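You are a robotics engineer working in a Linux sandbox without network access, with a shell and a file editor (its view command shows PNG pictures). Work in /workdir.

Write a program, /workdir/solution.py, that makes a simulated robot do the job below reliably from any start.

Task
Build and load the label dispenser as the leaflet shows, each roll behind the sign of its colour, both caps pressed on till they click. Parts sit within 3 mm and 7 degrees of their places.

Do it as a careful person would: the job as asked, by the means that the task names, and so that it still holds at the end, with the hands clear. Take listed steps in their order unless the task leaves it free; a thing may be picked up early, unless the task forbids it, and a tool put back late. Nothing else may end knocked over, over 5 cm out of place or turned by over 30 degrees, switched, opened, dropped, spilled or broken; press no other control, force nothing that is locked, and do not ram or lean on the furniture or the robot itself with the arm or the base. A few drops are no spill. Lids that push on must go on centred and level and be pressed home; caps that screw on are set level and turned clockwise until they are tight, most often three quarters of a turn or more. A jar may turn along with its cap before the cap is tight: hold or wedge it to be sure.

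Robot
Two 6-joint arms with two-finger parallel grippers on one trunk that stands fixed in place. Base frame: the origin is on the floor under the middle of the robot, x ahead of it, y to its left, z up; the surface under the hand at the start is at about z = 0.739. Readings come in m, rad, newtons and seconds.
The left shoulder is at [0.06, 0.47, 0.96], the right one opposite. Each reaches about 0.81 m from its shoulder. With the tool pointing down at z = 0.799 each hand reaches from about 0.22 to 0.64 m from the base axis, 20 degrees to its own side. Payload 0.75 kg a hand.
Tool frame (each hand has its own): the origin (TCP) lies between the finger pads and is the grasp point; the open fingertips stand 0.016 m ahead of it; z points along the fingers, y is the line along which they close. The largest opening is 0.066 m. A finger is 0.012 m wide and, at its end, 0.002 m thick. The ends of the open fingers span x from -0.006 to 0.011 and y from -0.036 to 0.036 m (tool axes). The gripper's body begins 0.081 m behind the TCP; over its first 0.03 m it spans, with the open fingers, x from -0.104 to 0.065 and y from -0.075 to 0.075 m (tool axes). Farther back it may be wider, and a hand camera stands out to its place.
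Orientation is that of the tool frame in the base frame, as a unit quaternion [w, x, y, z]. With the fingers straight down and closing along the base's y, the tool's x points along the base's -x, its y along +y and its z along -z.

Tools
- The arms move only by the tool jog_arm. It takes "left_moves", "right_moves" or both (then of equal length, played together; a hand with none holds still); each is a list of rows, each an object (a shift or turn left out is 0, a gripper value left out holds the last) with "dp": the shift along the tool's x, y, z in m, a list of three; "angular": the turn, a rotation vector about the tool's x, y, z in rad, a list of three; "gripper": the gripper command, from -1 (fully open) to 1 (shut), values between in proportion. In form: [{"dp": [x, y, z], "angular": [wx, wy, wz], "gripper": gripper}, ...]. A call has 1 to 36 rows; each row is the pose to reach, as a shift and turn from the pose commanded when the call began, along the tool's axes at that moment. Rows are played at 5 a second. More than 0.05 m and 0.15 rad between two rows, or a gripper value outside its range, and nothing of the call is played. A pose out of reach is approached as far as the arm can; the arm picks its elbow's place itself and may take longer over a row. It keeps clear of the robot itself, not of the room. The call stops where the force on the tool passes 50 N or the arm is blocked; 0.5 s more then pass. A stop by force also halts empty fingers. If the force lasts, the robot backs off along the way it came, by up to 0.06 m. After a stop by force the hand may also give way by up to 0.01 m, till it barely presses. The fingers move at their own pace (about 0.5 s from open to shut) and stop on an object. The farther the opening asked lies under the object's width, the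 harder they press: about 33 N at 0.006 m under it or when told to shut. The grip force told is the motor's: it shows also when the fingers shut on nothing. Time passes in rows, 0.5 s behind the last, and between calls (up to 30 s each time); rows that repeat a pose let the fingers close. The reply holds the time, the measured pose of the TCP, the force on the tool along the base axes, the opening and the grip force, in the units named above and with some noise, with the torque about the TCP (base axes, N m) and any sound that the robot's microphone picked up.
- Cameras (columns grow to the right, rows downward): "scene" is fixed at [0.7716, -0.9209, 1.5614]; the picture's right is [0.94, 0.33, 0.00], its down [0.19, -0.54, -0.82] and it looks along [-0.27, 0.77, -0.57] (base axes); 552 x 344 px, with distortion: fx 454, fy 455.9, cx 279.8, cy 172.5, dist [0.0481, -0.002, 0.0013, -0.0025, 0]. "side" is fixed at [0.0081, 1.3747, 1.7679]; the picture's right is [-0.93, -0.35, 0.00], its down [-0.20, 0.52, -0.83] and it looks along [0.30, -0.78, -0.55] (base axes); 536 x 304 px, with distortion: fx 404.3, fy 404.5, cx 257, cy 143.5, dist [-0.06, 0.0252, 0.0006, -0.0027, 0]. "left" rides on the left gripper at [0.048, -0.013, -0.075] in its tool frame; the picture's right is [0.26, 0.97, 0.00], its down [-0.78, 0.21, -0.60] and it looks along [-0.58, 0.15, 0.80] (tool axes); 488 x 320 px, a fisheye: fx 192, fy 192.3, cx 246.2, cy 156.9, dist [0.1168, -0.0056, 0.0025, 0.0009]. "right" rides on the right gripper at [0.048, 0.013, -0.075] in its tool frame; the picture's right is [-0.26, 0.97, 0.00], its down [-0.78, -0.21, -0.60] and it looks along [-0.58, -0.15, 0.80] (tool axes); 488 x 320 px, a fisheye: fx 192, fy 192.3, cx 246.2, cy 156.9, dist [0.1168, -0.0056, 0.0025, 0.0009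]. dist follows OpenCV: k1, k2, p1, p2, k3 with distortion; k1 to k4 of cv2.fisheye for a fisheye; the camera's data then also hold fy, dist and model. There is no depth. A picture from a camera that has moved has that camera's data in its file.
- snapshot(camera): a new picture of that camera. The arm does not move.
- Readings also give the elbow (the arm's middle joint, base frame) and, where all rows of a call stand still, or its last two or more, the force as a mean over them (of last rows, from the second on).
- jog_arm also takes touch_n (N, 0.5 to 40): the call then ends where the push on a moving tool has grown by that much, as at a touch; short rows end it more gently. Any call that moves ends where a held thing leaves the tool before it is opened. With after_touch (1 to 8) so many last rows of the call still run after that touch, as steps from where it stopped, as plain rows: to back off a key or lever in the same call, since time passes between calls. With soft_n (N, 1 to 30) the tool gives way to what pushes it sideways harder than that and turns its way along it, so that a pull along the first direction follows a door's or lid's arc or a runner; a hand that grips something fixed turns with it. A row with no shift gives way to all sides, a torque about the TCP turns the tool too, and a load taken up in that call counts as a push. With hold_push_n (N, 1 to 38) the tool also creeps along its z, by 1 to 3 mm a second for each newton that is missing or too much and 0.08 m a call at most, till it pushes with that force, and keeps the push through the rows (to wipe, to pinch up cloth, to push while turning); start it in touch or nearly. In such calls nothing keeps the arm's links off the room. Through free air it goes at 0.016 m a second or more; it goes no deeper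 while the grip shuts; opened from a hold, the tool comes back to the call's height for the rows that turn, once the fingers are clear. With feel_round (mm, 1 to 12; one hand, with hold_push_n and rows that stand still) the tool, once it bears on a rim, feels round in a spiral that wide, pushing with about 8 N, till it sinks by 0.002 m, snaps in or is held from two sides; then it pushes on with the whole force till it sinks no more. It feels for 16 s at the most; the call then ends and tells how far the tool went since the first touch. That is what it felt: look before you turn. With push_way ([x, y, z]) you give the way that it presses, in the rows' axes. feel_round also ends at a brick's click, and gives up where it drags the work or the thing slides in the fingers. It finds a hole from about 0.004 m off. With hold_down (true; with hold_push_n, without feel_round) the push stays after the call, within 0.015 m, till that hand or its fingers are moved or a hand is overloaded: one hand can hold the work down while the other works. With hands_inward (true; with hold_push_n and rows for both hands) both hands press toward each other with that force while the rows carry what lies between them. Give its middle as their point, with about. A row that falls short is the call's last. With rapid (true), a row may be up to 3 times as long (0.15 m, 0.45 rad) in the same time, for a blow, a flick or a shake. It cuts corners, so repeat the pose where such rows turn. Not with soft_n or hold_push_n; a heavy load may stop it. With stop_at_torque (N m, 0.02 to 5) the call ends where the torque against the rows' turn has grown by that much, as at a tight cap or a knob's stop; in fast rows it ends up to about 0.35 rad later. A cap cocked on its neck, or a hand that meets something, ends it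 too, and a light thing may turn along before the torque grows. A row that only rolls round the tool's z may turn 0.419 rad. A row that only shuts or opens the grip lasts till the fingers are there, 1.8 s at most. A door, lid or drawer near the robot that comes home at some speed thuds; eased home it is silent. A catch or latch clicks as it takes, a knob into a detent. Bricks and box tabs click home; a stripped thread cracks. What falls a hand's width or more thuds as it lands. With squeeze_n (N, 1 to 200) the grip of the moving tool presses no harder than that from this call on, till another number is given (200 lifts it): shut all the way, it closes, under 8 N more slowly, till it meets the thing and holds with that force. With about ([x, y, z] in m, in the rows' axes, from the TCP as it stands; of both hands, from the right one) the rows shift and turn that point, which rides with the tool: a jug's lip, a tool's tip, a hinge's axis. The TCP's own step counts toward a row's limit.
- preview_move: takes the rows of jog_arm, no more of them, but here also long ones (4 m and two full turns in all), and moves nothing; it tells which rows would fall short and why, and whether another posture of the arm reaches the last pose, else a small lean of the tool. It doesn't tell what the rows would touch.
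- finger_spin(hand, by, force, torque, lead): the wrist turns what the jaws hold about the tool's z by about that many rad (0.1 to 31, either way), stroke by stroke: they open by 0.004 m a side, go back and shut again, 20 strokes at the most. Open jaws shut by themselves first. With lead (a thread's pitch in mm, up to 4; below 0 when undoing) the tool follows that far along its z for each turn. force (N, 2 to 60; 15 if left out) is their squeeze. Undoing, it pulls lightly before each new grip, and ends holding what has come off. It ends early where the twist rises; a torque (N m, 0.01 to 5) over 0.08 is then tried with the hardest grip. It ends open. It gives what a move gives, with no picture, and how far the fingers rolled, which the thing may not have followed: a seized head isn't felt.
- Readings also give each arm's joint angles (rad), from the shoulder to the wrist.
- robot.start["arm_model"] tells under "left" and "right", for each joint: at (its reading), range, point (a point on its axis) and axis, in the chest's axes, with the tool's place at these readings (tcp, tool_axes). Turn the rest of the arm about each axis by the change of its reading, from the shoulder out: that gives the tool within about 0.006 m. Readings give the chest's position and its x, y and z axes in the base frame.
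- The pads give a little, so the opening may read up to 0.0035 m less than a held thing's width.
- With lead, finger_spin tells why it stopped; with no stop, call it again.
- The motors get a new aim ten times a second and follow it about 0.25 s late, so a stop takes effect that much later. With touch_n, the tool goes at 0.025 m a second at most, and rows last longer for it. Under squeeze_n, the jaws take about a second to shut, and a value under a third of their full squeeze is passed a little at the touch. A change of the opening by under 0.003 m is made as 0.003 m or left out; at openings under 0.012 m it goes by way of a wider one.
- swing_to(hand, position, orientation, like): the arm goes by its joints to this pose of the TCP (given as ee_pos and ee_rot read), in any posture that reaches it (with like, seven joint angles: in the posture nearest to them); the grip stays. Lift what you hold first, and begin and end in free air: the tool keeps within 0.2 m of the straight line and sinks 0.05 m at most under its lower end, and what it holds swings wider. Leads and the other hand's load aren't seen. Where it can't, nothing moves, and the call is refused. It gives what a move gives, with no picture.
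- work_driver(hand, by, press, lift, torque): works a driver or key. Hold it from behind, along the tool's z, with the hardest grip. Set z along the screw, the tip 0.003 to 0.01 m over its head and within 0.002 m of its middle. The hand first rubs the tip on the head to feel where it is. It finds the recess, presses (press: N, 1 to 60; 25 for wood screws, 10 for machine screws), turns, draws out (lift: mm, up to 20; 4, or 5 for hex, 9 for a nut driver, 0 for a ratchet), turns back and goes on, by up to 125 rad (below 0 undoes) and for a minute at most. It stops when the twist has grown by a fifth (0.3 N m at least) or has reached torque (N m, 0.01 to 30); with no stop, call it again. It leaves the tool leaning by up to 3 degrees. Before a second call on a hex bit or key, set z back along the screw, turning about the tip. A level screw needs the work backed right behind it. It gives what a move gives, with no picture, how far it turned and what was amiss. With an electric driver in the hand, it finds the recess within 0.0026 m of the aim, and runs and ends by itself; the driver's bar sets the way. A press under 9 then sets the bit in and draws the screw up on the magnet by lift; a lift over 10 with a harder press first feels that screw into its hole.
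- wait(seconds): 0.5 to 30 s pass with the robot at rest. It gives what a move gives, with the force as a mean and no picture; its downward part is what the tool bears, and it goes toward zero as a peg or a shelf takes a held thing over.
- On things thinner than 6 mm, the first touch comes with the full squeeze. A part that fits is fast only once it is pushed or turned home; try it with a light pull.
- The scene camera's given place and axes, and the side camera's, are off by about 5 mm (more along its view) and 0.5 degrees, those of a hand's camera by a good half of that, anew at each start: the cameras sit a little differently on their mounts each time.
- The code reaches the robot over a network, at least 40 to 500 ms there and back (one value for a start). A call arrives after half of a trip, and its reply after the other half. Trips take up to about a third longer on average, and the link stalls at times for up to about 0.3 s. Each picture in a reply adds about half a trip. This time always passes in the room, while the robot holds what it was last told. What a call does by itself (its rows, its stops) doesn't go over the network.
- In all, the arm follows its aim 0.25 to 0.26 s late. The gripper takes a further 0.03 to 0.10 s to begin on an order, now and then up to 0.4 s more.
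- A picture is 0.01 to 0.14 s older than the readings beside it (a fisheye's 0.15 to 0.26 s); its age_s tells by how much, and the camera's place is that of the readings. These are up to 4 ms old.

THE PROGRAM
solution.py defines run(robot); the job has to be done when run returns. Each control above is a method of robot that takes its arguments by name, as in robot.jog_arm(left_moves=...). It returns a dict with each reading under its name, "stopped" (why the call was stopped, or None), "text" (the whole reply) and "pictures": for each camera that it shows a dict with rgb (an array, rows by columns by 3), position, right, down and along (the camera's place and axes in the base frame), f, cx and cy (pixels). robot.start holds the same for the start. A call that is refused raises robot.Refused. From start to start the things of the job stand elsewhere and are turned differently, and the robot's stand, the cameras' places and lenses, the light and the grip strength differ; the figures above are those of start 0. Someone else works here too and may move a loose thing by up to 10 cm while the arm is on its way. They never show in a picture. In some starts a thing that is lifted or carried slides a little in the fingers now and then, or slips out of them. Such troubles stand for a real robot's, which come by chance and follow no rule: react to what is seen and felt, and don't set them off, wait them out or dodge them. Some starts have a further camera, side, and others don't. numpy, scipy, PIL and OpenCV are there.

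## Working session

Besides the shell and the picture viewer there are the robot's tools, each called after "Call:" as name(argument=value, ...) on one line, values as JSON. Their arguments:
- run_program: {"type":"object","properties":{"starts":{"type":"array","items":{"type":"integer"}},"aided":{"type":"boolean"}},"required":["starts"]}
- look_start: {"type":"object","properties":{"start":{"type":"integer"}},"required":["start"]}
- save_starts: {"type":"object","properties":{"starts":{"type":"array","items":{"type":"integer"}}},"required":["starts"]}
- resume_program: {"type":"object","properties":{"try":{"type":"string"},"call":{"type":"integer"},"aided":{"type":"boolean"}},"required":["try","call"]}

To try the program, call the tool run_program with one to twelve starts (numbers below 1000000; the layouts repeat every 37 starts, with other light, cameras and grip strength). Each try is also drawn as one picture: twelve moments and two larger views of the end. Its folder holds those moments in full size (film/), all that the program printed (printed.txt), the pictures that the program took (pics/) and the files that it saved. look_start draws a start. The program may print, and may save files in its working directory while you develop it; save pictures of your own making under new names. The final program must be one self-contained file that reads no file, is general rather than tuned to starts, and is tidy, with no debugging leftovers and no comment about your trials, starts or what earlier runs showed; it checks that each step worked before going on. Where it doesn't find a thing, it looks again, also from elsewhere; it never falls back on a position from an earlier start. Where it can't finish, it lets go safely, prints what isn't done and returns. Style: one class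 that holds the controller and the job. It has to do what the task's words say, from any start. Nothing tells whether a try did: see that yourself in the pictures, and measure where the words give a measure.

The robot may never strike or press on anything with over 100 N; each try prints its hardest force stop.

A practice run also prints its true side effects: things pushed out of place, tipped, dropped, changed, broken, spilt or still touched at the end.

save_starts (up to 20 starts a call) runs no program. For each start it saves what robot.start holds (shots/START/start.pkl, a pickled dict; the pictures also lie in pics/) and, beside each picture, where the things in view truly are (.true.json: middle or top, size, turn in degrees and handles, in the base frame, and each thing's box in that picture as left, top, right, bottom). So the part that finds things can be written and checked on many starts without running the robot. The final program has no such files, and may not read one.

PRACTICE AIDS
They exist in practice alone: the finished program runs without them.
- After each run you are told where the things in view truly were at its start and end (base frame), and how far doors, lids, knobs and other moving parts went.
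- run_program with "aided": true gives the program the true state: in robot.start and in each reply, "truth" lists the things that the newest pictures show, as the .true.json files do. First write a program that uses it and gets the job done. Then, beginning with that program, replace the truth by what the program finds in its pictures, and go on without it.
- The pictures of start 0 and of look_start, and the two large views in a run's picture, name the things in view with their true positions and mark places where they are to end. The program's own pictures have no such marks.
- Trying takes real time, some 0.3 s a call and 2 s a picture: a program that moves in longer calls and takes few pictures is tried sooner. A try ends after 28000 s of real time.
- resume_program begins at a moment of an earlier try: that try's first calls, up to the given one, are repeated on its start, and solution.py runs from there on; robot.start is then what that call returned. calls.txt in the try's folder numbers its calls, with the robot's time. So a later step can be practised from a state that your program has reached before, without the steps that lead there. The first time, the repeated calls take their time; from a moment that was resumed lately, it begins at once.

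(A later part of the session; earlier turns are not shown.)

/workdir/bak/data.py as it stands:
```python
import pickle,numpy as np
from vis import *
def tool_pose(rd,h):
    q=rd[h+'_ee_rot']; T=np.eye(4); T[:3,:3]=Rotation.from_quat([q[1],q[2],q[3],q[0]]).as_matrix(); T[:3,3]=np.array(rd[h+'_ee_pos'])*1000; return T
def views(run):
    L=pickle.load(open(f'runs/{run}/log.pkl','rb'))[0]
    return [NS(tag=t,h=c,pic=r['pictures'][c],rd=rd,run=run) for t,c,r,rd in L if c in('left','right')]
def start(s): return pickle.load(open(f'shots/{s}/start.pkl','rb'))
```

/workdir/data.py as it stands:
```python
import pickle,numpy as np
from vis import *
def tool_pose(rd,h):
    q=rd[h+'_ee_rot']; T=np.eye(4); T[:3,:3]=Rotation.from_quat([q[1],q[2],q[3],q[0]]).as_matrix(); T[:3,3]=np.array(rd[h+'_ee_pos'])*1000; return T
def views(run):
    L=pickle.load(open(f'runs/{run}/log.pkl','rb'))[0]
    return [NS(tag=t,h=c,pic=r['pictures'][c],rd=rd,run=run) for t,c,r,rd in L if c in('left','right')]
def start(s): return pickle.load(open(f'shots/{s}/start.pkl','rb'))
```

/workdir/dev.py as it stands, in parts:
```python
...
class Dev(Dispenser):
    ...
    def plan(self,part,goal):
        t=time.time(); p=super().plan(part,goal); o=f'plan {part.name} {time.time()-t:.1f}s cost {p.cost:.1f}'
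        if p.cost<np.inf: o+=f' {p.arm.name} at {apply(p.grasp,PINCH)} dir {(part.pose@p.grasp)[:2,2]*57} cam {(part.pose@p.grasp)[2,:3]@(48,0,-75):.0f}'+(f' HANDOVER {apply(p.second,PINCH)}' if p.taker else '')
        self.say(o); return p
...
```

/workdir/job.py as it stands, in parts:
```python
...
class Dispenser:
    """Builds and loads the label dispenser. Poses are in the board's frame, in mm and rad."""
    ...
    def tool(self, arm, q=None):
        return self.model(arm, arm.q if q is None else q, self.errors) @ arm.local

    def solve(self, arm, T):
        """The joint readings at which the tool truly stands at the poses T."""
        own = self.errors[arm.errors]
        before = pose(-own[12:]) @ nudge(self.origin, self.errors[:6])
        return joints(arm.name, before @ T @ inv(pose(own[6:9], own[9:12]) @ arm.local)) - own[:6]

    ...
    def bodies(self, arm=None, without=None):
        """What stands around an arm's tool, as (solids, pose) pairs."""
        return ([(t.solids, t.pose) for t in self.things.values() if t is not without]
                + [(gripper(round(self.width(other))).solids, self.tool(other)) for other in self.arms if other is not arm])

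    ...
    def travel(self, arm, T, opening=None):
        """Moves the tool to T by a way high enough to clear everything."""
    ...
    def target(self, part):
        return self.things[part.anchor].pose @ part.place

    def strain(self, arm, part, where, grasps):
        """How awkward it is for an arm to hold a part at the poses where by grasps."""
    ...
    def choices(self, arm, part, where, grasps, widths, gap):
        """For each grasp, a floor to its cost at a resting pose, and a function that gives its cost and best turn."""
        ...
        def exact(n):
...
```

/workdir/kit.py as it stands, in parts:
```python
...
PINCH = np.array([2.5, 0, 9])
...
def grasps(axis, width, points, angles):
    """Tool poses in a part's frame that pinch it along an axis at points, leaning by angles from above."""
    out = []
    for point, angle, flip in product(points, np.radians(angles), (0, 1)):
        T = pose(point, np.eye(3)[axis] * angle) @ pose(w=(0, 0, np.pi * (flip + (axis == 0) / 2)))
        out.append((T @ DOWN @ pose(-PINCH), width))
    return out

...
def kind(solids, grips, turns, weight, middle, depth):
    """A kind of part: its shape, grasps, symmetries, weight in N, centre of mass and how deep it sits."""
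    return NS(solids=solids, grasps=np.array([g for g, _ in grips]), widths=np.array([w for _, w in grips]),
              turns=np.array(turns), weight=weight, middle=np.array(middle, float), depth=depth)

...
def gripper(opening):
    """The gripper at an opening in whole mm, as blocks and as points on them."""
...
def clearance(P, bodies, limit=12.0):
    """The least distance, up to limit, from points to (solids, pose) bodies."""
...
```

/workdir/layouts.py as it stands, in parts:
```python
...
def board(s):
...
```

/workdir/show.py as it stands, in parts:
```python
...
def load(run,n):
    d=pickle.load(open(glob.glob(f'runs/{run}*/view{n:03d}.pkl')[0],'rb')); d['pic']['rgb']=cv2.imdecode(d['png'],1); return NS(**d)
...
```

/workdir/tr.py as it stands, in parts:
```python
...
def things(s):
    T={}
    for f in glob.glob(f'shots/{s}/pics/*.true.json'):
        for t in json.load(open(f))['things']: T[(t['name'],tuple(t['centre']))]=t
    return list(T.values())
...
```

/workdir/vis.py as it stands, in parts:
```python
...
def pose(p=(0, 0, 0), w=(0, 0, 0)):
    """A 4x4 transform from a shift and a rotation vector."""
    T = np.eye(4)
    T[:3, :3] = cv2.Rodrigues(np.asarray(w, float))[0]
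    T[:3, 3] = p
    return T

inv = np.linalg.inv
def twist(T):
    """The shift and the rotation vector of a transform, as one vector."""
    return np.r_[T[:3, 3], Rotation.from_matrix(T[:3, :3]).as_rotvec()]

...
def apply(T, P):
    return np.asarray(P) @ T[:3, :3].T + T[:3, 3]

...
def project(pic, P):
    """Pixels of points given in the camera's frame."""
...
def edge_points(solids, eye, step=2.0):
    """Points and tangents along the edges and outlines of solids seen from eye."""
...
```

```bash
cd /workdir && for s in 2 6; do echo == $s; grep -e LOWER -e False -e TROUBLE -e 'plan' runs/013_start$s/printed.txt | cut -c1-190; done
```

```text
== 2
57 plan divider 1 0.4s cost 8.8 left at [-20.   0.  35.] dir [28.5 -0. ] cam 89 HANDOVER [20. -0. 35.]
76 plan divider 1 0.4s cost 5.2 left at [-18.3  -0.3  34.1] dir [28.2  0.1] cam 89 HANDOVER [20.  0. 35.]
132 plan divider 1 0.0s cost 1.1 right at [17.7 -0.1 35.9] dir [-33.4  30.4] cam 63
165   LOWER 11:(-0.8 0.7 9.1 F3) 7:(-1.0 0.4 6.6 F4) 4:(-1.2 -0.1 2.9 F4) -0:(-1.0 0.8 2.4 F10)  -4 1 -0]
171 plan divider 2 0.5s cost 6.6 left at [-20.   0.  35.] dir [19.5  0. ] cam 87 HANDOVER [20. -0. 35.]
203 plan divider 2 0.1s cost 5.8 left at [-19.8  -0.4  33.2] dir [19.4 -0.1] cam 87 HANDOVER [20. -0. 35.]
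252 plan divider 2 0.0s cost 1.6 right at [18.9 -0.3 36.3] dir [-27.6  31.6] cam 72
288   LOWER 11:(1.5 0.9 13.5 F4) STIR13:(-2.2 -0.8 6.6 F2) 3:(-1.4 -0.6 1.1 F3) 0:(-1.0 -0.1 1.2 F7)  -5 1 -0]
294 plan divider 3 0.0s cost 5.1 left at [-20.   0.  35.] dir [40.3 -0. ] cam 87
324 plan divider 3 0.0s cost 2.4 left at [-17.9  -0.1  35.8] dir [40.2  0.4] cam 87
345   LOWER 11:(1.3 -0.1 13.2 F6) 7:(1.8 -0.4 12.4 F7) STIR12:(-2.6 0.4 4.6 F-8) 1:(-1.8 -0.1 1.5 F6) 0:(-1.1 -0.8 1.1 F8)  6 3 -2]
351 plan divider 4 0.0s cost 1.5 left at [ 0.  0. 35.] dir [19.5  0. ] cam 87
358     sight divider 4 False 106 0.42 [-0.8 0.0 0.0 | 0 -0 -2] at [76.3 327.4 -0.0 | 0 0 -1]
365     sight divider 4 False 69 0.4 [-0.9 -0.1 0.0 | -0 -5 -6] at [77.1 326.8 25.3 | 5 3 -8]
365 plan divider 4 0.0s cost 1.1 left at [ 0.2 -0.  35.7] dir [19.2  0.1] cam 87
384   LOWER 11:(0.7 0.9 11.3 F4) 7:(0.2 -0.8 7.1 F0) 4:(-0.1 -0.4 3.2 F3) -0:(-0.1 -0.2 1.0 F3)  -3 0 1]
390     sight divider 4 False 69 0.09 [-0.2 -0.3 -0.1 | 1 -1 -1] at [64.2 90.5 5.9 | -0 0 -1]
390 plan far roller 2.9s cost 17.1 left at [  0. -18.   0.] dir [0. 0.] cam 75 HANDOVER [-0.  9.  0.]
426     sight far roller False 9 1.0 [-0.2 -0.0 -0.1 | 0 3 2] at [-97.9 259.8 41.1 | 5 2 2]
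426 plan far roller 0.5s cost 11.6 left at [ -0.  -20.8   1.2] dir [-0.1  0.1] cam 75 HANDOVER [0. 9. 0.]
434     sight far roller False 10 0.78 [0.4 -0.0 0.9 | 0 69 0] at [-185.6 24.0 183.6 | -1540 47 -56]
465 plan far roller 0.2s cost inf
465 TROUBLE RuntimeError('no hand can bring the far roller to its place')
== 6
58 plan divider 1 0.4s cost 6.6 left at [-20.   0.  35.] dir [24.1 -0. ] cam 88 HANDOVER [20. -0. 35.]
78 plan divider 1 0.1s cost 5.7 left at [-20.1  -0.5  33.2] dir [23.6  0.1] cam 88 HANDOVER [20.  0. 35.]
122 plan divider 1 0.0s cost 1.6 right at [21.4 -0.2 36.4] dir [-28.3  28.5] cam 74
153   LOWER 11:(-0.6 0.6 11.5 F4) 7:(-1.8 -0.2 6.0 F3) 4:(-1.6 -0.4 1.7 F4) 0:(-0.7 0.4 1.1 F5)  0 2 1]
158 plan divider 2 0.4s cost 8.4 left at [ 0.  0. 35.] dir [14.8 -0. ] cam 85 HANDOVER [40. -0. 35.]
184     sight divider 2 False 107 0.45 [-0.4 -0.1 -0.0 | 0 -0 -1] at [74.7 237.8 0.1 | 2 -0 1]
190 plan divider 2 0.1s cost 8.3 left at [-0.1 -0.3 35.2] dir [14.9 -0.2] cam 85 HANDOVER [40.  0. 35.]
213     sight divider 2 False 128 0.45 [0.9 0.1 -0.5 | -7 -24 1] at [-261.0 -18.0 161.2 | -1163 424 -1401]
242 plan divider 2 0.0s cost 4.3 right at [40.3 -0.  35.9] dir [-41.7  21.7] cam 43
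277   LOWER 10:(-0.7 0.1 10.3 F4) 7:(-0.1 -0.1 7.3 F3) 4:(-0.1 0.1 3.5 F3) -0:(-0.1 -0.1 0.2 F3)  -0 0 -0]
283 plan divider 3 0.0s cost 5.4 left at [-20.   0.  35.] dir [32.7 -0. ] cam 89
314 plan divider 3 0.0s cost 2.3 left at [-19.7   0.1  33.6] dir [32.1  0.3] cam 89
337   LOWER 10:(0.0 0.0 11.9 F4) 7:(0.2 -0.3 10.8 F5) STIR10:(-1.1 -0.5 7.7 F-4) 4:(0.2 -0.5 7.7 F5) STIR7:(-0.7 -0.3 5.1 F-3) 2:(2.5 -0.9 5.5 F5) STIR5:(0.4 -0.7 5.2 F-3)  -1 1 1]
342 plan divider 4 0.0s cost 1.9 left at [ 0.  0. 35.] dir [24.1  0. ] cam 88
350     sight divider 4 False 109 0.33 [-1.3 -0.1 -0.0 | 0 -0 1] at [75.9 327.5 0.0 | 1 0 -1]
356     sight divider 4 False 107 0.42 [-1.8 -0.2 -0.4 | 19 30 3] at [74.4 327.2 22.8 | 1 8 3]
356 plan divider 4 0.0s cost 1.2 left at [ 0.6 -0.  35.5] dir [24.   0.1] cam 88
371   LOWER 10:(0.3 -0.6 10.5 F1) 7:(0.5 -0.4 9.0 F0) 3:(0.4 -0.4 5.8 F5) -0:(0.5 -0.6 1.7 F1)  -2 -0 -1]
377 plan far roller 1.3s cost inf
377 TROUBLE RuntimeError('no hand can bring the far roller to its place')
377 plan near roller 0.1s cost 2.3 left at [0. 0. 0.] dir [-0.  -9.9] cam 66
393 plan near roller 0.0s cost 1.8 left at [-0.   0.1  1.2] dir [ 0.3 -9.9] cam 66
413   LOWER 11:(0.4 0.7 10.5 F2) 7:(0.8 -1.3 7.5 F2) 4:(0.2 -1.1 3.7 F3) 0:(0.3 -0.9 3.5 F6) STIR3:(-0.0 -0.5 3.3 F-4)  3 -7 -6]
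418     sight near roller False 11 0.71 [0.0 -0.0 0.4 | -1 -0 0] at [37.7 0.2 51.2 | 0 -785 2]
418 plan guide bar 0.5s cost 6.8 left at [  0. -10.   7.] dir [ -0.  -24.1] cam 48
433 plan guide bar 0.0s cost 3.5 left at [-0.1 -9.2  7.5] dir [  0.2 -23.4] cam 49
454   LOWER 19:(0.1 0.4 17.8 F1) 16:(0.8 0.6 16.2 F-1) 12:(1.8 -0.7 14.8 F2) 9:(0.3 0.6 6.8 F-0) 5:(0.2 0.6 6.8 F0) 2:(1.0 0.1 3.0 F1) -0:(1.5 -0.9 -0.1 F6)  -9 -4 -1]
460 plan left cap 0.8s cost 11.4 right at [ 0. -0. 13.] dir [ 28.5 -28.5] cam 87
483 plan left cap 0.0s cost 6.9 right at [-0.3  0.3 13.6] dir [ 28.4 -28.3] cam 87
515   LOWER 8:(-0.5 -0.2 6.9 F4) 4:(0.6 0.3 6.1 F3) 0:(0.8 0.6 4.6 F6) STIR4:(-0.0 -0.5 1.8 F3) 0:(0.4 0.3 1.5 F3)  -1 1 -3]
524 plan right cap 2.9s cost 4.3 right at [ 0.  0. 13.] dir [ 0. -5.] cam 79
554 plan right cap 0.0s cost 2.2 right at [-0.   0.3 13.7] dir [ 0.1 -4.9] cam 79
580   LOWER 8:(0.8 -0.1 9.2 F3) 4:(0.7 0.1 7.1 F4) STIR7:(-0.3 -0.5 7.0 F-1)  -0 -1 -1]
590   LOWER 8:(0.0 0.5 9.4 F3) 4:(0.7 0.7 7.7 F4) STIR7:(-0.4 -0.3 7.3 F-3)  0 3 -5]
600   LOWER 8:(0.9 0.4 9.9 F4) 4:(0.8 0.2 6.5 F4) 1:(0.5 0.2 2.8 F4) 0:(0.7 0.4 2.2 F4)  -1 -2 1]
608 plan yellow roll 0.2s cost 9.6 right at [ 0.  0. 28.] dir [19.5  0. ] cam 54 HANDOVER [-27.6   0.    4.9]
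624 plan yellow roll 0.2s cost 9.2 right at [ 1.2 -0.2 28.4] dir [19.  0.] cam 55 HANDOVER [-27.6   0.    4.9]
670 plan yellow roll 0.0s cost 4.8 left at [-28.4  -0.1   5.8] dir [-37.6 -42.8] cam 5
699     sight yellow roll False 128 0.2 [-3.9 -0.0 0.1 | 0 -58 1] at [61.9 -0.5 123.6 | 10 1057 3]
701     sight yellow roll False 129 0.09 [-2.1 -0.3 -1.1 | 0 -43 2] at [63.1 0.0 109.9 | 3 1049 1]
711   LOWER 14:(-0.0 -0.0 14.7 F2) 11:(-0.4 -0.4 11.7 F3) 7:(1.0 -0.7 10.7 F5) STIR10:(0.6 1.4 10.8 F-2)  6 3 -2]
716     sight yellow roll False 118 0.22 [0.1 1.1 -1.0 | -2 -0 -6] at [63.2 -0.2 82.2 | 2 1047 -3]
716 plan red roll 0.2s cost 11.5 right at [ 0.  0. 28.] dir [19.5  0. ] cam 54 HANDOVER [-28.   0.  -0.]
742 plan red roll 0.2s cost 9.4 right at [-0.8 -0.  28.2] dir [18.7 -0.4] cam 55 HANDOVER [-27.6   0.    4.9]
787 plan red roll 0.0s cost 5.2 left at [-28.   -0.1   5.3] dir [-38.2 -42.3] cam 5
828   LOWER 14:(0.3 -0.5 16.7 F4) 11:(-0.2 1.2 11.9 F3) 8:(-1.0 1.2 7.3 F3) 4:(-0.6 1.4 4.1 F3) 0:(0.2 0.2 2.2 F3) 0:(1.4 1.5 0.6 F3)  2 -0 2]
834     sight red roll False 121 0.4 [0.3 1.2 -1.0 | -1 -0 -7] at [64.8 59.5 82.2 | -0 1221 0]
834 plan green roll 0.1s cost 9.2 right at [-4.9  0.  27.6] dir [19.5  0. ] cam 87
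865 plan green roll 0.0s cost inf
865 TROUBLE RuntimeError('no hand can bring the green roll to its place')
```

```bash
cd /workdir && cat > tru.py <<'E'
# tru.py RUN START pattern [from to]: the true poses (board frame) of things in the kept views
import sys
from show import *
from layouts import board
c,a=board(int(sys.argv[2])%37); 
lo,hi=(int(v) for v in sys.argv[4:6]) if len(sys.argv)>4 else (0,999)
for f in sorted(glob.glob(f'runs/{sys.argv[1]}_start{sys.argv[2]}/view*.pkl')):
    n=int(f[-7:-4])
    if not lo<=n<=hi: continue
    d=pickle.load(open(f,'rb')); O=d['origin']; yaw=np.degrees(twist(O)[5])
    print(n,d['hand'][0],d['held'] or '-',*[f"{np.round(apply(inv(O),np.array(t['centre'])*1000)).astype(int).tolist()} {[round(x*1000) for x in t['size']]} y{t['yaw']-yaw:.0f} t{t['tilt']};" for t in d['truth'] or [] if sys.argv[3] in t['name']])
E
python3 tru.py 013 1 roll 69 84; python3 tru.py 013 3 roll 75 90
```

```text
69 r yellow roll [85, -1, 50] [208, 18, 18] y-90 t23; [33, -3, 50] [208, 18, 18] y-90 t23; [79, -268, 32] [46, 69, 69] y-90 t0; [61, -4, 108] [46, 69, 69] y-90 t1; [79, -183, 32] [46, 69, 69] y-90 t0;
70 r - [85, -1, 50] [208, 18, 18] y-90 t23; [32, -2, 50] [208, 18, 18] y-90 t23; [79, -268, 32] [46, 69, 69] y-90 t0; [59, -3, 80] [46, 69, 69] y-90 t1; [79, -183, 32] [46, 69, 69] y-90 t0;
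71 r - [85, -1, 50] [208, 18, 18] y-90 t23; [32, -2, 50] [208, 18, 18] y-90 t23; [79, -268, 32] [46, 69, 69] y-90 t0; [59, -3, 80] [46, 69, 69] y-90 t1; [79, -183, 32] [46, 69, 69] y-90 t0;
72 r - [85, -1, 50] [208, 18, 18] y-90 t23; [32, -2, 50] [208, 18, 18] y-90 t23; [79, -268, 32] [46, 69, 69] y-90 t0; [59, -3, 80] [46, 69, 69] y-90 t1; [79, -183, 32] [46, 69, 69] y-90 t0;
73 r red roll [85, -1, 50] [208, 18, 18] y-90 t23; [32, -2, 50] [208, 18, 18] y-90 t23; [78, -269, 56] [46, 69, 69] y-90 t1; [59, -3, 80] [46, 69, 69] y-90 t1; [79, -183, 32] [46, 69, 69] y-90 t0;
74 r red roll [86, -2, 50] [208, 18, 18] y-90 t23; [33, -3, 50] [208, 18, 18] y-90 t23; [55, 53, 120] [46, 69, 69] y-91 t4; [60, -6, 81] [46, 69, 69] y-146 t51; [79, -183, 32] [46, 69, 69] y-90 t0;
75 r red roll [86, -2, 50] [208, 18, 18] y-90 t23; [33, -3, 50] [208, 18, 18] y-90 t23; [57, 58, 105] [46, 69, 69] y-90 t6; [61, -6, 81] [46, 69, 69] y-146 t52; [78, -183, 32] [46, 69, 69] y-90 t0;
76 r - [86, -2, 50] [208, 18, 18] y-90 t22; [32, -3, 50] [208, 18, 18] y-90 t22; [59, 60, 80] [46, 69, 69] y-90 t7; [60, -6, 81] [46, 69, 69] y-146 t51; [78, -183, 32] [46, 69, 69] y-90 t0;
77 r - [86, -2, 50] [208, 18, 18] y-90 t22; [32, -3, 50] [208, 18, 18] y-90 t22; [59, 60, 80] [46, 69, 69] y-90 t7; [60, -6, 81] [46, 69, 69] y-146 t51; [78, -183, 32] [46, 69, 69] y-90 t0;
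78 r - [85, -2, 50] [208, 18, 18] y-90 t22; [32, -3, 50] [208, 18, 18] y-90 t22; [59, 60, 80] [46, 69, 69] y-90 t7; [60, -6, 81] [46, 69, 69] y-146 t51; [78, -183, 32] [46, 69, 69] y-90 t0;
79 r green roll [85, -2, 50] [208, 18, 18] y-90 t22; [32, -3, 50] [208, 18, 18] y-90 t22; [59, 60, 80] [46, 69, 69] y-90 t7; [60, -6, 81] [46, 69, 69] y-146 t51; [79, -182, 56] [46, 69, 69] y-90 t0;
80 r green roll [85, -2, 50] [208, 18, 18] y-90 t23; [32, -1, 50] [208, 18, 18] y-90 t22; [60, 65, 81] [46, 69, 69] y-88 t8; [60, 3, 87] [46, 69, 69] y-119 t53; [58, -61, 123] [46, 69, 69] y-90 t2;
81 r green roll [85, -2, 50] [208, 18, 18] y-90 t22; [32, -1, 50] [208, 18, 18] y-90 t22; [59, 64, 80] [46, 69, 69] y-90 t8; [57, 2, 84] [46, 69, 69] y-133 t45; [60, -64, 109] [46, 69, 69] y-90 t1;
82 r - [85, -2, 50] [208, 18, 18] y-90 t22; [32, -1, 50] [208, 18, 18] y-90 t22; [59, 64, 80] [46, 69, 69] y-90 t9; [58, -1, 83] [46, 69, 69] y-136 t47; [59, -65, 80] [46, 69, 69] y-90 t0;
83 r - [85, -2, 50] [208, 18, 18] y-90 t22; [32, -1, 50] [208, 18, 18] y-90 t22; [59, 64, 80] [46, 69, 69] y-90 t9; [58, -1, 83] [46, 69, 69] y-136 t47; [59, -65, 80] [46, 69, 69] y-90 t0;
84 r - [85, -2, 50] [208, 18, 18] y-90 t22; [32, -1, 50] [208, 18, 18] y-90 t22; [59, 64, 80] [46, 69, 69] y-90 t9; [58, -1, 83] [46, 69, 69] y-136 t47; [59, -65, 80] [46, 69, 69] y-90 t0;
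75 r - [85, 3, 51] [208, 18, 18] y-90 t0; [32, 2, 51] [208, 18, 18] y-90 t23; [80, -263, 36] [46, 69, 69] y-90 t0; [59, 3, 82] [46, 69, 69] y-90 t0; [80, -178, 36] [46, 69, 69] y-90 t0;
76 r - [85, 3, 51] [208, 18, 18] y-90 t0; [32, 2, 51] [208, 18, 18] y-90 t23; [80, -263, 36] [46, 69, 69] y-90 t0; [59, 3, 82] [46, 69, 69] y-90 t0; [80, -178, 36] [46, 69, 69] y-90 t0;
77 r - [85, 3, 51] [208, 18, 18] y-90 t0; [32, 2, 51] [208, 18, 18] y-90 t23; [80, -263, 36] [46, 69, 69] y-90 t0; [59, 3, 82] [46, 69, 69] y-90 t0; [80, -178, 35] [46, 69, 69] y-90 t0;
78 r red roll [85, 3, 51] [208, 18, 18] y-90 t0; [32, 2, 51] [208, 18, 18] y-90 t23; [80, -262, 60] [46, 69, 69] y-90 t0; [59, 3, 82] [46, 69, 69] y-90 t0; [80, -178, 35] [46, 69, 69] y-90 t0;
79 r red roll [85, 5, 51] [208, 18, 18] y-90 t0; [32, 5, 51] [208, 18, 18] y-90 t23; [76, 56, 151] [46, 69, 69] y-91 t20; [59, 19, 88] [46, 69, 69] y-90 t19; [80, -178, 35] [46, 69, 69] y-90 t0;
80 r red roll [86, -1, 51] [208, 18, 18] y-90 t0; [33, -1, 51] [208, 18, 18] y-90 t22; [56, 63, 104] [46, 69, 69] y-90 t18; [45, 4, 82] [46, 69, 69] y-90 t86; [80, -178, 35] [46, 69, 69] y-90 t0;
81 r - [86, 0, 51] [208, 18, 18] y-90 t0; [33, 0, 51] [208, 18, 18] y-90 t23; [59, 66, 81] [46, 69, 69] y-90 t18; [43, 4, 82] [46, 69, 69] y-90 t86; [80, -179, 35] [46, 69, 69] y-90 t0;
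82 r - [86, 0, 51] [208, 18, 18] y-90 t0; [32, 0, 51] [208, 18, 18] y-90 t23; [59, 66, 81] [46, 69, 69] y-90 t18; [43, 4, 82] [46, 69, 69] y-90 t86; [80, -179, 35] [46, 69, 69] y-90 t0;
83 r - [86, 0, 51] [208, 18, 18] y-90 t0; [32, 0, 51] [208, 18, 18] y-90 t23; [59, 66, 81] [46, 69, 69] y-90 t18; [43, 4, 82] [46, 69, 69] y-90 t86; [80, -179, 35] [46, 69, 69] y-90 t0;
84 r green roll [86, 0, 51] [208, 18, 18] y-90 t0; [32, 0, 51] [208, 18, 18] y-90 t23; [59, 66, 81] [46, 69, 69] y-90 t18; [43, 4, 82] [46, 69, 69] y-90 t86; [81, -179, 58] [46, 69, 69] y-90 t0;
85 r green roll [86, 0, 51] [208, 18, 18] y-90 t0; [33, 0, 51] [208, 18, 18] y-90 t23; [59, 66, 81] [46, 69, 69] y-90 t18; [43, 4, 82] [46, 69, 69] y-90 t86; [60, -56, 127] [46, 69, 69] y-90 t1;
86 r green roll [86, 0, 51] [208, 18, 18] y-90 t0; [33, 0, 51] [208, 18, 18] y-90 t23; [59, 66, 81] [46, 69, 69] y-90 t18; [43, 4, 82] [46, 69, 69] y-90 t86; [61, -59, 106] [46, 69, 69] y-90 t0;
87 r - [86, 1, 51] [208, 18, 18] y-90 t0; [33, 0, 51] [208, 18, 18] y-90 t23; [59, 67, 81] [46, 69, 69] y-90 t18; [43, 5, 82] [46, 69, 69] y-90 t86; [59, -58, 82] [46, 69, 69] y-90 t2;
88 r - [86, 1, 51] [208, 18, 18] y-90 t0; [33, 0, 51] [208, 18, 18] y-90 t23; [59, 67, 81] [46, 69, 69] y-90 t18; [43, 5, 82] [46, 69, 69] y-90 t86; [59, -58, 82] [46, 69, 69] y-90 t2;
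89 r - [86, 1, 51] [208, 18, 18] y-90 t0; [33, 0, 51] [208, 18, 18] y-90 t23; [59, 67, 81] [46, 69, 69] y-90 t18; [43, 5, 82] [46, 69, 69] y-90 t86; [59, -58, 82] [46, 69, 69] y-90 t2;
90 r red sign [86, 1, 51] [208, 18, 18] y-90 t0; [33, 0, 51] [208, 18, 18] y-90 t23; [59, 67, 81] [46, 69, 69] y-90 t18; [43, 5, 82] [46, 69, 69] y-90 t86; [59, -58, 82] [46, 69, 69] y-90 t2;
```

```bash
cd /workdir && sed -n '/look 78/,/look 81/p' runs/013_start3/printed.txt | cut -c1-170; sed -n '/look 73/,/look 75/p' runs/013_start1/printed.txt | cut -c1-170; cat > t_tr.py <<'E'
from dev import *
from show import load
from data import start
d=Dev.load(NS(start=start(3)),'runs/013_start3/state_10.pkl'); v=load('013_start3',78); R=d.arms[1]
d.now=dict(d.now); d.now['right_gripper_width']=.0456
p=d.things['red roll']; R.q=d.solve(R,v.tools[1][0]); R.part=p; p.holder=R; p.pose=v.state['red roll']; p.hold=inv(v.tools[1][0])@p.pose; p.width=46
pl=d.plan(p,d.target(p))
def play(arm,path,*a,**k):
    for q in path: print((d.tool(arm,q)@p.hold)[:3,3],q*57.3)
d.play=play; d.travel(R,pose((0,0,46))@d.target(p)@pl.turn@inv(p.hold))
E
python3 t_tr.py
```

```text
606   look 78 r 413 0.86 [-0.1 0.1 -0.0 | -1 1 -1] base [2.9 -0.2 0.1 | -1 -0 -2] w 45.5
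606     sight red roll True 128 0.78 [1.7 0.2 0.5 | 1 31 -5] at [86.8 -264.3 59.7 | 9 -28 -6]
606   TOOK red roll w 45.5 slip [-1.7 0.1 0.4 | -1 29 -5]
606 plan red roll 0.2s cost 6.3 right at [-0.8  0.2 28.4] dir [-0.1  0.4] cam 75
613   look 79 r 494 0.81 [-0.3 0.2 -0.6 | -3 3 -1] base [0.8 -0.8 0.1 | -1 -0 -2] w 45.5
613     sight red roll True 135 0.84 [-0.3 0.0 -1.0 | -2 -7 -2] at [81.4 53.2 154.4 | 15 -383 -13]
616   look 80 r 574 0.86 [0.6 0.2 0.6 | 1 -0 -1] base [0.2 -0.5 0.1 | -1 -0 1] w 45.5
616     sight red roll True 120 0.88 [-0.2 -0.0 -0.1 | 1 -4 2] at [61.9 60.5 106.9 | 1 -339 -4]
621     settle [-2.3 0.9 -0.5 | 3 11 -2] [-2.6 1.1 -2.6 | -1 3 3] [-1.7 0.9 1.3 | 2 3 -2] [-1.6 0.9 -0.0 | 2 3 -2]
628   LOWER 15:(-2.0 1.4 12.6 F3) 11:(-1.9 1.4 10.2 F4) 7:(-1.9 1.1 6.5 F3) 4:(-2.1 1.5 3.4 F4) 0:(-1.5 1.7 2.8 F6) 0:(-0.8 1.9 2.2 F3)  3 -3 4]
633   look 81 r 666 0.83 [-0.1 0.0 -0.2 | -1 0 -0] base [0.1 -0.4 0.1 | -1 -0 1] w 52.6
535   look 73 r 471 0.92 [0.1 0.1 -0.0 | 0 1 -1] base [1.7 -0.0 0.1 | 0 -0 1] w 45.6
535     sight red roll True 128 0.84 [0.2 -0.0 -0.6 | 4 4 -0] at [84.3 -265.8 60.5 | 8 -6 4]
535   TOOK red roll w 45.6 slip [-0.7 -0.1 -0.3 | -4 2 -1]
535 plan red roll 0.2s cost 6.5 right at [-0.7 -0.  27.7] dir [10.1  0.3] cam 82
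544   look 74 r 639 0.82 [-0.2 0.5 0.2 | -2 -4 3] base [0.1 -0.4 0.1 | 0 -0 0] w 45.6
544     sight red roll True 134 0.89 [-1.3 0.1 -1.2 | -4 -27 4] at [60.8 56.0 123.6 | -15 -127 -11]
546   look 75 r 577 0.85 [0.3 -0.3 -0.0 | -0 -0 1] base [0.1 -0.3 0.1 | 0 -0 0] w 45.6
0 plan red roll 0.2s cost 6.1 right at [-0.8  0.2 28.4] dir [-0.1  0.4] cam 75
[  86.8 -264.3  142.6] [  18.6   15.8   93.3    0.8   71.5 -157.1]
[ 101.7 -231.3  145.8] [  22.7   19.8   86.6   -1.    73.1 -153.1]
[ 112.6 -196.2  148.1] [  26.7   23.8   80.    -2.8   74.7 -149.1]
[ 119.2 -159.6  149.7] [  30.7   27.8   73.3   -4.6   76.4 -145.1]
[ 121.5 -122.   150.6] [  34.8   31.8   66.6   -6.5   78.  -141. ]
[119.2 -84.  150.8] [  38.8   35.8   59.9   -8.3   79.7 -137. ]
[112.4 -46.2 150.4] [  42.8   39.8   53.2  -10.1   81.3 -133. ]
[100.9  -9.2 149.4] [  46.9   43.8   46.5  -11.9   83.  -129. ]
[ 85.1  26.3 147.9] [  50.9   47.8   39.8  -13.7   84.6 -125. ]
[ 65.   59.9 145.9] [  54.9   51.8   33.1  -15.6   86.3 -121. ]
[ 65.   59.9 145.9] [  54.9   51.8   33.1  -15.6   86.3 -121. ]
[ 65.   59.9 128.4] [  54.9   51.3   37.3  -15.7   82.6 -119.9]
```

```bash
cd /workdir && python3 tru.py 013 6 'sticker' 68 76 | cut -c1-150; cat > t_all.py <<'E'
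from job import *
from data import start
from layouts import board
import time,sys
from multiprocessing import Pool
def one(s):
    d=Dispenser(NS(start=start(s))); c,a=board(s); d.origin=pose(c*1000,(0,0,a)); o=f'{s:2d} {c[0]*1000:.0f} {c[1]*1000:4.0f} {c[2]*1000:.0f} {np.degrees(a):2.0f} |'; t=time.time()
    for p in d.parts:
        pl=d.plan(p,d.target(p)); o+=f' {pl.cost:3.0f}'+(' ' if pl.cost==np.inf else 'H' if pl.taker else pl.arm.name[0]); p.pose=d.target(p)
    return c[0],o+f' {time.time()-t:.0f}s'
for _,o in sorted(Pool(2).map(one,[int(v) for v in sys.argv[1:]] or range(37))): print(o)
E
OMP_NUM_THREADS=1 python3 t_all.py
```

```text
68 r yellow roll [82, -266, 36] [46, 69, 69] y-90 t0; [-251, -14, 187] [46, 69, 69] y-171 t89; [82, -181, 36] [46, 69, 69] y-90 t0;
69 l - [82, -266, 36] [46, 69, 69] y-90 t0; [-251, -14, 187] [46, 69, 69] y-172 t89; [82, -181, 36] [46, 69, 69] y-90 t0;
70 l - [82, -266, 36] [46, 69, 69] y-90 t0; [-251, -14, 187] [46, 69, 69] y-172 t89; [82, -181, 36] [46, 69, 69] y-90 t0;
71 l yellow roll [82, -266, 36] [46, 69, 69] y-90 t0; [-251, -14, 186] [46, 69, 69] y-174 t89; [82, -181, 36] [46, 69, 69] y-90 t0;
72 l yellow roll [82, -266, 36] [46, 69, 69] y-90 t0; [45, -1, 123] [46, 69, 69] y-90 t89; [82, -181, 36] [46, 69, 69] y-90 t0;
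73 l yellow roll [82, -266, 36] [46, 69, 69] y-90 t0; [47, 0, 109] [46, 69, 69] y-90 t88; [82, -181, 36] [46, 69, 69] y-90 t0;
74 l - [82, -266, 36] [46, 69, 69] y-90 t0; [205, 9, 24] [46, 69, 69] y-106 t26; [82, -181, 36] [46, 69, 69] y-90 t0;
75 r - [82, -266, 36] [46, 69, 69] y-90 t0; [205, 9, 24] [46, 69, 69] y-106 t26; [82, -181, 36] [46, 69, 69] y-90 t0;
76 r - [82, -266, 36] [46, 69, 69] y-90 t0; [205, 9, 24] [46, 69, 69] y-106 t26; [82, -181, 36] [46, 69, 69] y-90 t0;
 1 383  -49 747 -5 |   9H   6l   2l   0l   3l   1l   0r   4r   3r   0r   4r   2r   0r   0r   0r 9s
28 385 -140 757 -6 |   7r   9H   9H   4l   2r   4r   0r   3r   4r   0r   3r   2r   0r   0r   0r 11s
 3 395  -63 756 -4 |   9H   9H   3l   1l   5l   1l   0r   4r   3r   1r   4r   2r   0r   0r   0r 9s
 8 396  -20 745 -2 |   9H   4l   1l   0l   2l   1l   0r   6r   3r   1r   7r   3r   1r   0r   0r 8s
23 396   88 759  2 |   2l   0l   0l   0l   0l   0l   0l   6l   3r   4H   7H   6r   4r   2r   1r 8s
 5 398  -11 758  1 |   9H   4l   1l   0l   2l   1l   0r   6r   3r   1r   7H   3r   1r   0r   0r 9s
25 404   -1 748  2 |   9H   4l   1l   0l   1l   1l   1r   6r   3r   2r   7H   3r   1r   0r   0r 8s
21 408   26 761 -2 |   6l   2l   0l   0l   1l   0l   0l   7r   3r   3r   7H   4r   2r   1r   0r 8s
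16 412  -53 760  7 |   9H   9H   3l   0l   5l   2l   0r   4r   3r   1r   5r   3r   0r   0r   0r 9s
14 418  -60 751 -5 |   9H   9H   4l   1l   5l   2l   0r   5r   3r   1r   5r   2r   0r   0r   0r 9s
17 418  -39 756  4 |   9H   9H   2l   0l   3l   1l   0r   5r   3r   1r   6r   3r   1r   0r   0r 8s
22 421   82 743  7 |   3l   0l   0l   0l   1l   0l   0l   7l   3r   5H   7H   7r   6r   2r   1r 7s
15 432  -25 743  3 |   9H   8H   2l   0l   3l   1l   0r   6r   3r   2r   8r   3r   1r   0r   0r 8s
31 432   -5 755 -1 |   9H   5l   1l   0l   2l   1l   1r   7r   3r   2r   9H   3r   2r   0r   0r 8s
24 432  104 748  5 |   2l   0l   0l   0l   0l   0l   0l   6l   4r   4H   7H   9r  10H   3l   1r 9s
 9 433   27 758 -1 |  10l   3l   0l   0l   1l   1l   0l   8r   3r   3r   7H   4r   3r   1r   0r 8s
10 435   12 759 -7 |  10l   3l   1l   0l   2l   1l   1l   7r   3r   3r   9H   4r   2r   1r   0r 8s
13 440  -68 760  0 |   9H   9H   5l   2l  13r   3l   0r   5r   3r   1r   5r   3r   0r   0r   0r 11s
11 440  -37 747 -1 |   9H   9H   3l   1l   5l   2l   0r   6r   3r   2r   8r   3r   1r   0r   0r 8s
26 446 -153 745 -7 |   7H   9H   9H   9H   4r   7r   0r   3r   3r   0r   4r   2r   0r   0r   0r 10s
30 447   46 747 -3 |   6l   2l   0l   0l   1l   0l   0l   7l   3r   5H   7H   5r   4r   2r   0r 7s
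20 448  -15 761  5 |   9H   9H   2l   0l   3l   1l   1r   7r   3r   2r   9r   4r   2r   0r   0r 7s
34 450  -73 758  0 |   9H   9H   7l   2l  12r   3l   0r   5r   3r   1r   5r   3r   1r   0r   0r 11s
35 450  -10 756  5 |   9H   9H   2l   0l   3l   1l   1r   7r   3r   2r   9H   4r   2r   0r   0r 8s
 0 457   62 751  3 |   6l   2l   0l   0l   1l   0l   0l   7l   3r   5H   7H   7r   7r   3r   1r 8s
12 459  101 747  7 |   4l   1l   0l   0l   1l   0l   0l   7l   5r   5H   7H  10H   9H   5r   2r 7s
 7 460   31 756  3 |   9H   4l   1l   0l   2l   1l   1l   8r   3r   5r   9H   5r   4r   2r   0r 7s
36 469  -73 762 -4 |   9H   9H   7H   3l inf    4l   0r   6r   3r   1r   7r   3r   1r   0r   0r 13s
33 476    2 751 -6 |   9H   7l   3l   1l   5l   1l   2l   8r   3r   4r   9H   4r   3r   1r   0r 8s
 2 495  -12 745  3 |   9H   7H   5l   1l   9l   2l   3r   7r   3r   4r  10H   5r   3r   1r   0r 8s
 4 502 -105 745 -3 |   6H   9H   6H   7H inf  inf    0r   5r   3r   1r   6r   3r   1r   0r   0r 15s
18 511  -82 744 -4 |   6H   8H   7H   7l  16H  11l   1r   6r   3r   2r   8r   4r   1r   0r   0r 10s
19 529  -59 749 -4 |   6H   7H   8H   6l inf    8l   2r   7r   3r   3r  14r   4r   3r   1r   0r 10s
 6 531   15 762 -0 |   7H   8H   5l   2l inf    2l   6l  10r   4r   9r  11H   8r   9H   3r   2r 8s
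29 534   30 762  5 |   7H   9H   4l   1l   9l   2l   5l  12r   5r   9H  10H  10r   9H   4r   2r 7s
27 538    3 747  3 |   7H   7H   6l   3l inf    3l   8l   9r   4r   8r  12H   8r   9H   3r   2r 7s
32 551  -30 743 -2 |   6H   7H inf    6l inf    7l   7r   9r   3r   6r  14H   7r   7r   2r   1r 7s
```

```bash
cd /workdir && cat > t_end.py <<'E'
from job import *
from data import start
from layouts import board
import sys
np.set_printoptions(suppress=True,linewidth=200,precision=1)
name=sys.argv[1]
for s in map(int,sys.argv[2:]):
    d=Dispenser(NS(start=start(s))); c,a=board(s); d.origin=pose(c*1000,(0,0,a))
    for p in d.parts:
        if p.name==name: break
        p.pose=d.target(p)
    for arm in d.arms:
      for where,gap in ((d.target(p),6),(p.pose,12)):
        e=d.choices(arm,p,where,p.kind.grasps,p.kind.widths,gap); r=sorted((e.exact(n),n) for n in range(len(e.floor)) if e.floor[n]<np.inf)
        o=f'{s} {arm.name} {gap} floor {e.floor.min():.1f} reachable {len(r)} fine {sum(x[0][0]<np.inf for x in r)}'
        if r:
            (cost,k),n=r[0]; T=where@p.kind.turns[k]@p.kind.grasps[n]; o+=f' best {cost:.1f} at {apply(p.kind.grasps[n],PINCH)} dir {T[:3,2]*100} q {d.solve(arm,T)*57.3}'
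        print(o)
E
python3 t_end.py 'far roller' 6 36 32; python3 t_end.py 'divider 3' 32; python3 - <<'E'
import pickle
for n in range(39,46):
    d=pickle.load(open(f'/workdir/runs/013_start2/view{n:03d}.pkl','rb')); print(n,d['held'],[(t['foot_top_z'],t['yaw']) for t in d['truth'] if t['name']=='roller' and t['centre'][2]>.77], round(d['state']['far roller'][2,1]*208,1))
E
```

```text
6 left 6 floor 2.7 reachable 57 fine 0 best inf at [  0. -18.   0.] dir [  0.  -86.6 -50. ] q [ 27.4  82.7  11.3  58.6  64.7 100.6]
6 left 12 floor 0.0 reachable 150 fine 98 best 0.1 at [0. 0. 0.] dir [   0.    0. -100.] q [ 27.1  29.8 103.   -0.   47.2 116.7]
6 right 6 floor 3.7 reachable 35 fine 0 best inf at [  0. -18.   0.] dir [  0.   17.4 -98.5] q [ 37.6  73.9  11.3   7.9  88.6 -51.8]
6 right 12 floor inf reachable 0 fine 0
36 left 6 floor 4.0 reachable 36 fine 0 best inf at [  0. -18.   0.] dir [  0.  -76.6 -64.3] q [ 38.5  80.   11.3  44.8  63.  113.3]
36 left 12 floor 0.0 reachable 142 fine 97 best 0.1 at [0. 0. 0.] dir [   0.    0. -100.] q [ 39.9  30.7 101.3  -0.   48.  126.4]
36 right 6 floor 0.5 reachable 94 fine 24 best 0.8 at [0. 0. 0.] dir [ 25.5  17.4 -95.1] q [ 39.2  55.3  48.1  -3.   58.9 -47.5]
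36 right 12 floor 5.1 reachable 18 fine 4 best 9.6 at [  0. -18.   0.] dir [  0.   76.6 -64.3] q [ 57.   67.5  43.   45.7  31.8 -61.1]
32 left 6 floor inf reachable 0 fine 0
32 left 12 floor 0.0 reachable 136 fine 97 best 0.1 at [0. 0. 0.] dir [   0.    0. -100.] q [ 30.4  38.3  91.2  -0.   50.5 118.7]
32 right 6 floor 3.2 reachable 39 fine 0 best inf at [  0. -18.   0.] dir [  0.   17.4 -98.5] q [ 33.6  75.4  11.3   8.2  87.5 -54.7]
32 right 12 floor inf reachable 0 fine 0
32 left 6 floor inf reachable 0 fine 0
32 left 12 floor 0.3 reachable 286 fine 196 best 0.3 at [ 0.  0. 35.] dir [ 25.9   0.  -96.6] q [  22.8   55.1   55.1   -6.5   56.  -155.8]
32 right 6 floor inf reachable 0 fine 0
32 right 12 floor inf reachable 0 fine 0
39 None [] -0.1
40 None [] -0.1
41 far roller [([0.777, 0.795], -87.0)] 1.0
42 far roller [([0.824, 1.033], 96.0)] -207.9
43 None [([0.824, 1.033], 96.0)] -208.0
44 None [([0.824, 1.033], 96.0)] -208.0
45 far roller [([0.824, 1.032], 98.0)] -207.9
```

```bash
cd /workdir && cat > t_bind.py <<'E'
from job import *
from data import start
from layouts import board
import sys
np.set_printoptions(suppress=True,linewidth=200,precision=0)
name=sys.argv[1]; s=int(sys.argv[2])
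d=Dispenser(NS(start=start(s))); c,a=board(s); d.origin=pose(c*1000,(0,0,a))
for p in d.parts:
    if p.name==name: break
    p.pose=d.target(p)
arm=d.arms[sys.argv[3]=='r']; rests=d.target(p)@p.kind.turns[:,None]; T=rests@p.kind.grasps; c=d.strain(arm,p,rests,p.kind.grasps); out=[]
for k,n in zip(*np.nonzero(np.isfinite(c)&(T[...,2,2]<-.2))):
    G=gripper(int(p.kind.widths[n]+6)); P=G.points; B=d.bodies(None,p)[:-2]; W=apply(T[k,n],P)
    f=P[:,2]>-70
    r=[clearance(W[m],B) for m in (f,~f&(abs(P[:,0])<36),~f&(P[:,0]>36),P[:,0]<-36)]
    out.append((min(r),f'{apply(p.kind.grasps[n],PINCH)} dir {T[k,n][:3,2]*100} x {T[k,n][:3,0]*100} strain {c[k,n]:.1f} fingers/rail/cam/back {np.array(r)} own {clearance(W,[(p.solids,d.target(p))]):.0f}'))
for r,o in sorted(out)[::-1][:7]: print(o)
E
python3 t_bind.py 'far roller' 6 l; echo; python3 t_bind.py 'far roller' 32 r; S=2.2 C=2 CROP=130,20,400,260 python3 - <<'E'
from show import *
ims=[]
for run,n in (('012',79),('013_start2',11),('013_start6',69),('013_start2',43)):
    d=load(run,n); T,w=d.tools[d.hand=='left']; s=2.4
    im=cv2.resize((255*(d.pic['rgb'][:,:,::-1]/255.)**.6).astype(np.uint8),None,fx=s,fy=s,interpolation=cv2.INTER_CUBIC)
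    for b in gripper(round(w)).solids[-4:]:
        P=edge_points([NS(**{**b.__dict__,'edges':True})],np.zeros(3),2.5)[0]
        for x,y in np.round((project(d.pic,apply(inv(d.camera)@T,P))+.5)*s-.5).astype(int): cv2.circle(im,(x,y),0,(0,255,255))
    cx,cy=np.round(project(d.pic,apply(inv(d.camera)@T,(0,0,-90)))*s).astype(int); im=np.pad(im,((300,300),(300,300),(0,0)))
    ims.append(im[cy+110:cy+490,cx+110:cx+490][::-1,::-1])
cv2.imwrite('v/a.png',np.hstack(ims))
E
```

```text
[ 0. -9.  0.] dir [ 43. -50. -75.] x [ 25.  87. -43.] strain 3.6 fingers/rail/cam/back [ 0. 12.  8. 12.] own 3
[  0. -18.   0.] dir [ 81. -34. -47.] x [ 30.  94. -17.] strain 2.2 fingers/rail/cam/back [-0.  2. 12. 12.] own 3
[  0. -18.   0.] dir [ 66. -34. -66.] x [ 24.  94. -24.] strain 3.1 fingers/rail/cam/back [-0. 12. 12. 12.] own 3
[ 0. -9.  0.] dir [ 66. -34. -66.] x [ 24.  94. -24.] strain 1.4 fingers/rail/cam/back [-0. 12. 12. 12.] own 3
[ 0. -9.  0.] dir [ 85. -17. -49.] x [15. 98. -9.] strain 1.2 fingers/rail/cam/back [-0.  6. 12. 12.] own 3
[0. 0. 0.] dir [ 70. -17. -70.] x [ 12.  98. -12.] strain 2.6 fingers/rail/cam/back [-1. 12. 12. 12.] own 3
[  0. -18.   0.] dir [ 61. -50. -61.] x [ 35.  87. -35.] strain 4.2 fingers/rail/cam/back [-1.  7.  7. 12.] own 3

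[ 0. 18.  0.] dir [ 81.  34. -47.] x [ 30. -94. -17.] strain 2.9 fingers/rail/cam/back [-0.  2. 12. 12.] own 3
[0. 9. 0.] dir [ 66.  34. -66.] x [ 24. -94. -24.] strain 2.2 fingers/rail/cam/back [-0. 12. 12. 12.] own 3
[ 0. 18.  0.] dir [ 66.  34. -66.] x [-24.  94.  24.] strain 4.1 fingers/rail/cam/back [-1. 10. 12.  5.] own 3
[0. 0. 0.] dir [ 66.  34. -66.] x [-24.  94.  24.] strain 1.3 fingers/rail/cam/back [-1. 12. 12.  9.] own 3
[0. 9. 0.] dir [ 66.  34. -66.] x [-24.  94.  24.] strain 2.0 fingers/rail/cam/back [-1. 12. 12.  7.] own 3
[ 0. 18.  0.] dir [ 81.  34. -47.] x [-30.  94.  17.] strain 3.3 fingers/rail/cam/back [-1.  2. 12. -0.] own 3
[0. 0. 0.] dir [ 43.  50. -75.] x [-25.  87.  43.] strain 2.8 fingers/rail/cam/back [-2. 12. 12. 12.] own 3Traceback (most recent call last):
  File "<stdin>", line 11, in <module>
    return _nx.concatenate(arrs, 1, dtype=dtype, casting=casting)
           ~~~~~~~~~~~~~~~^^^^^^^^^^^^^^^^^^^^^^^^^^^^^^^^^^^^^^^
ValueError: all the input array dimensions except for the concatenation axis must match exactly, but along dimension 0, the array at index 0 has size 380 and the array at index 1 has size 0
```

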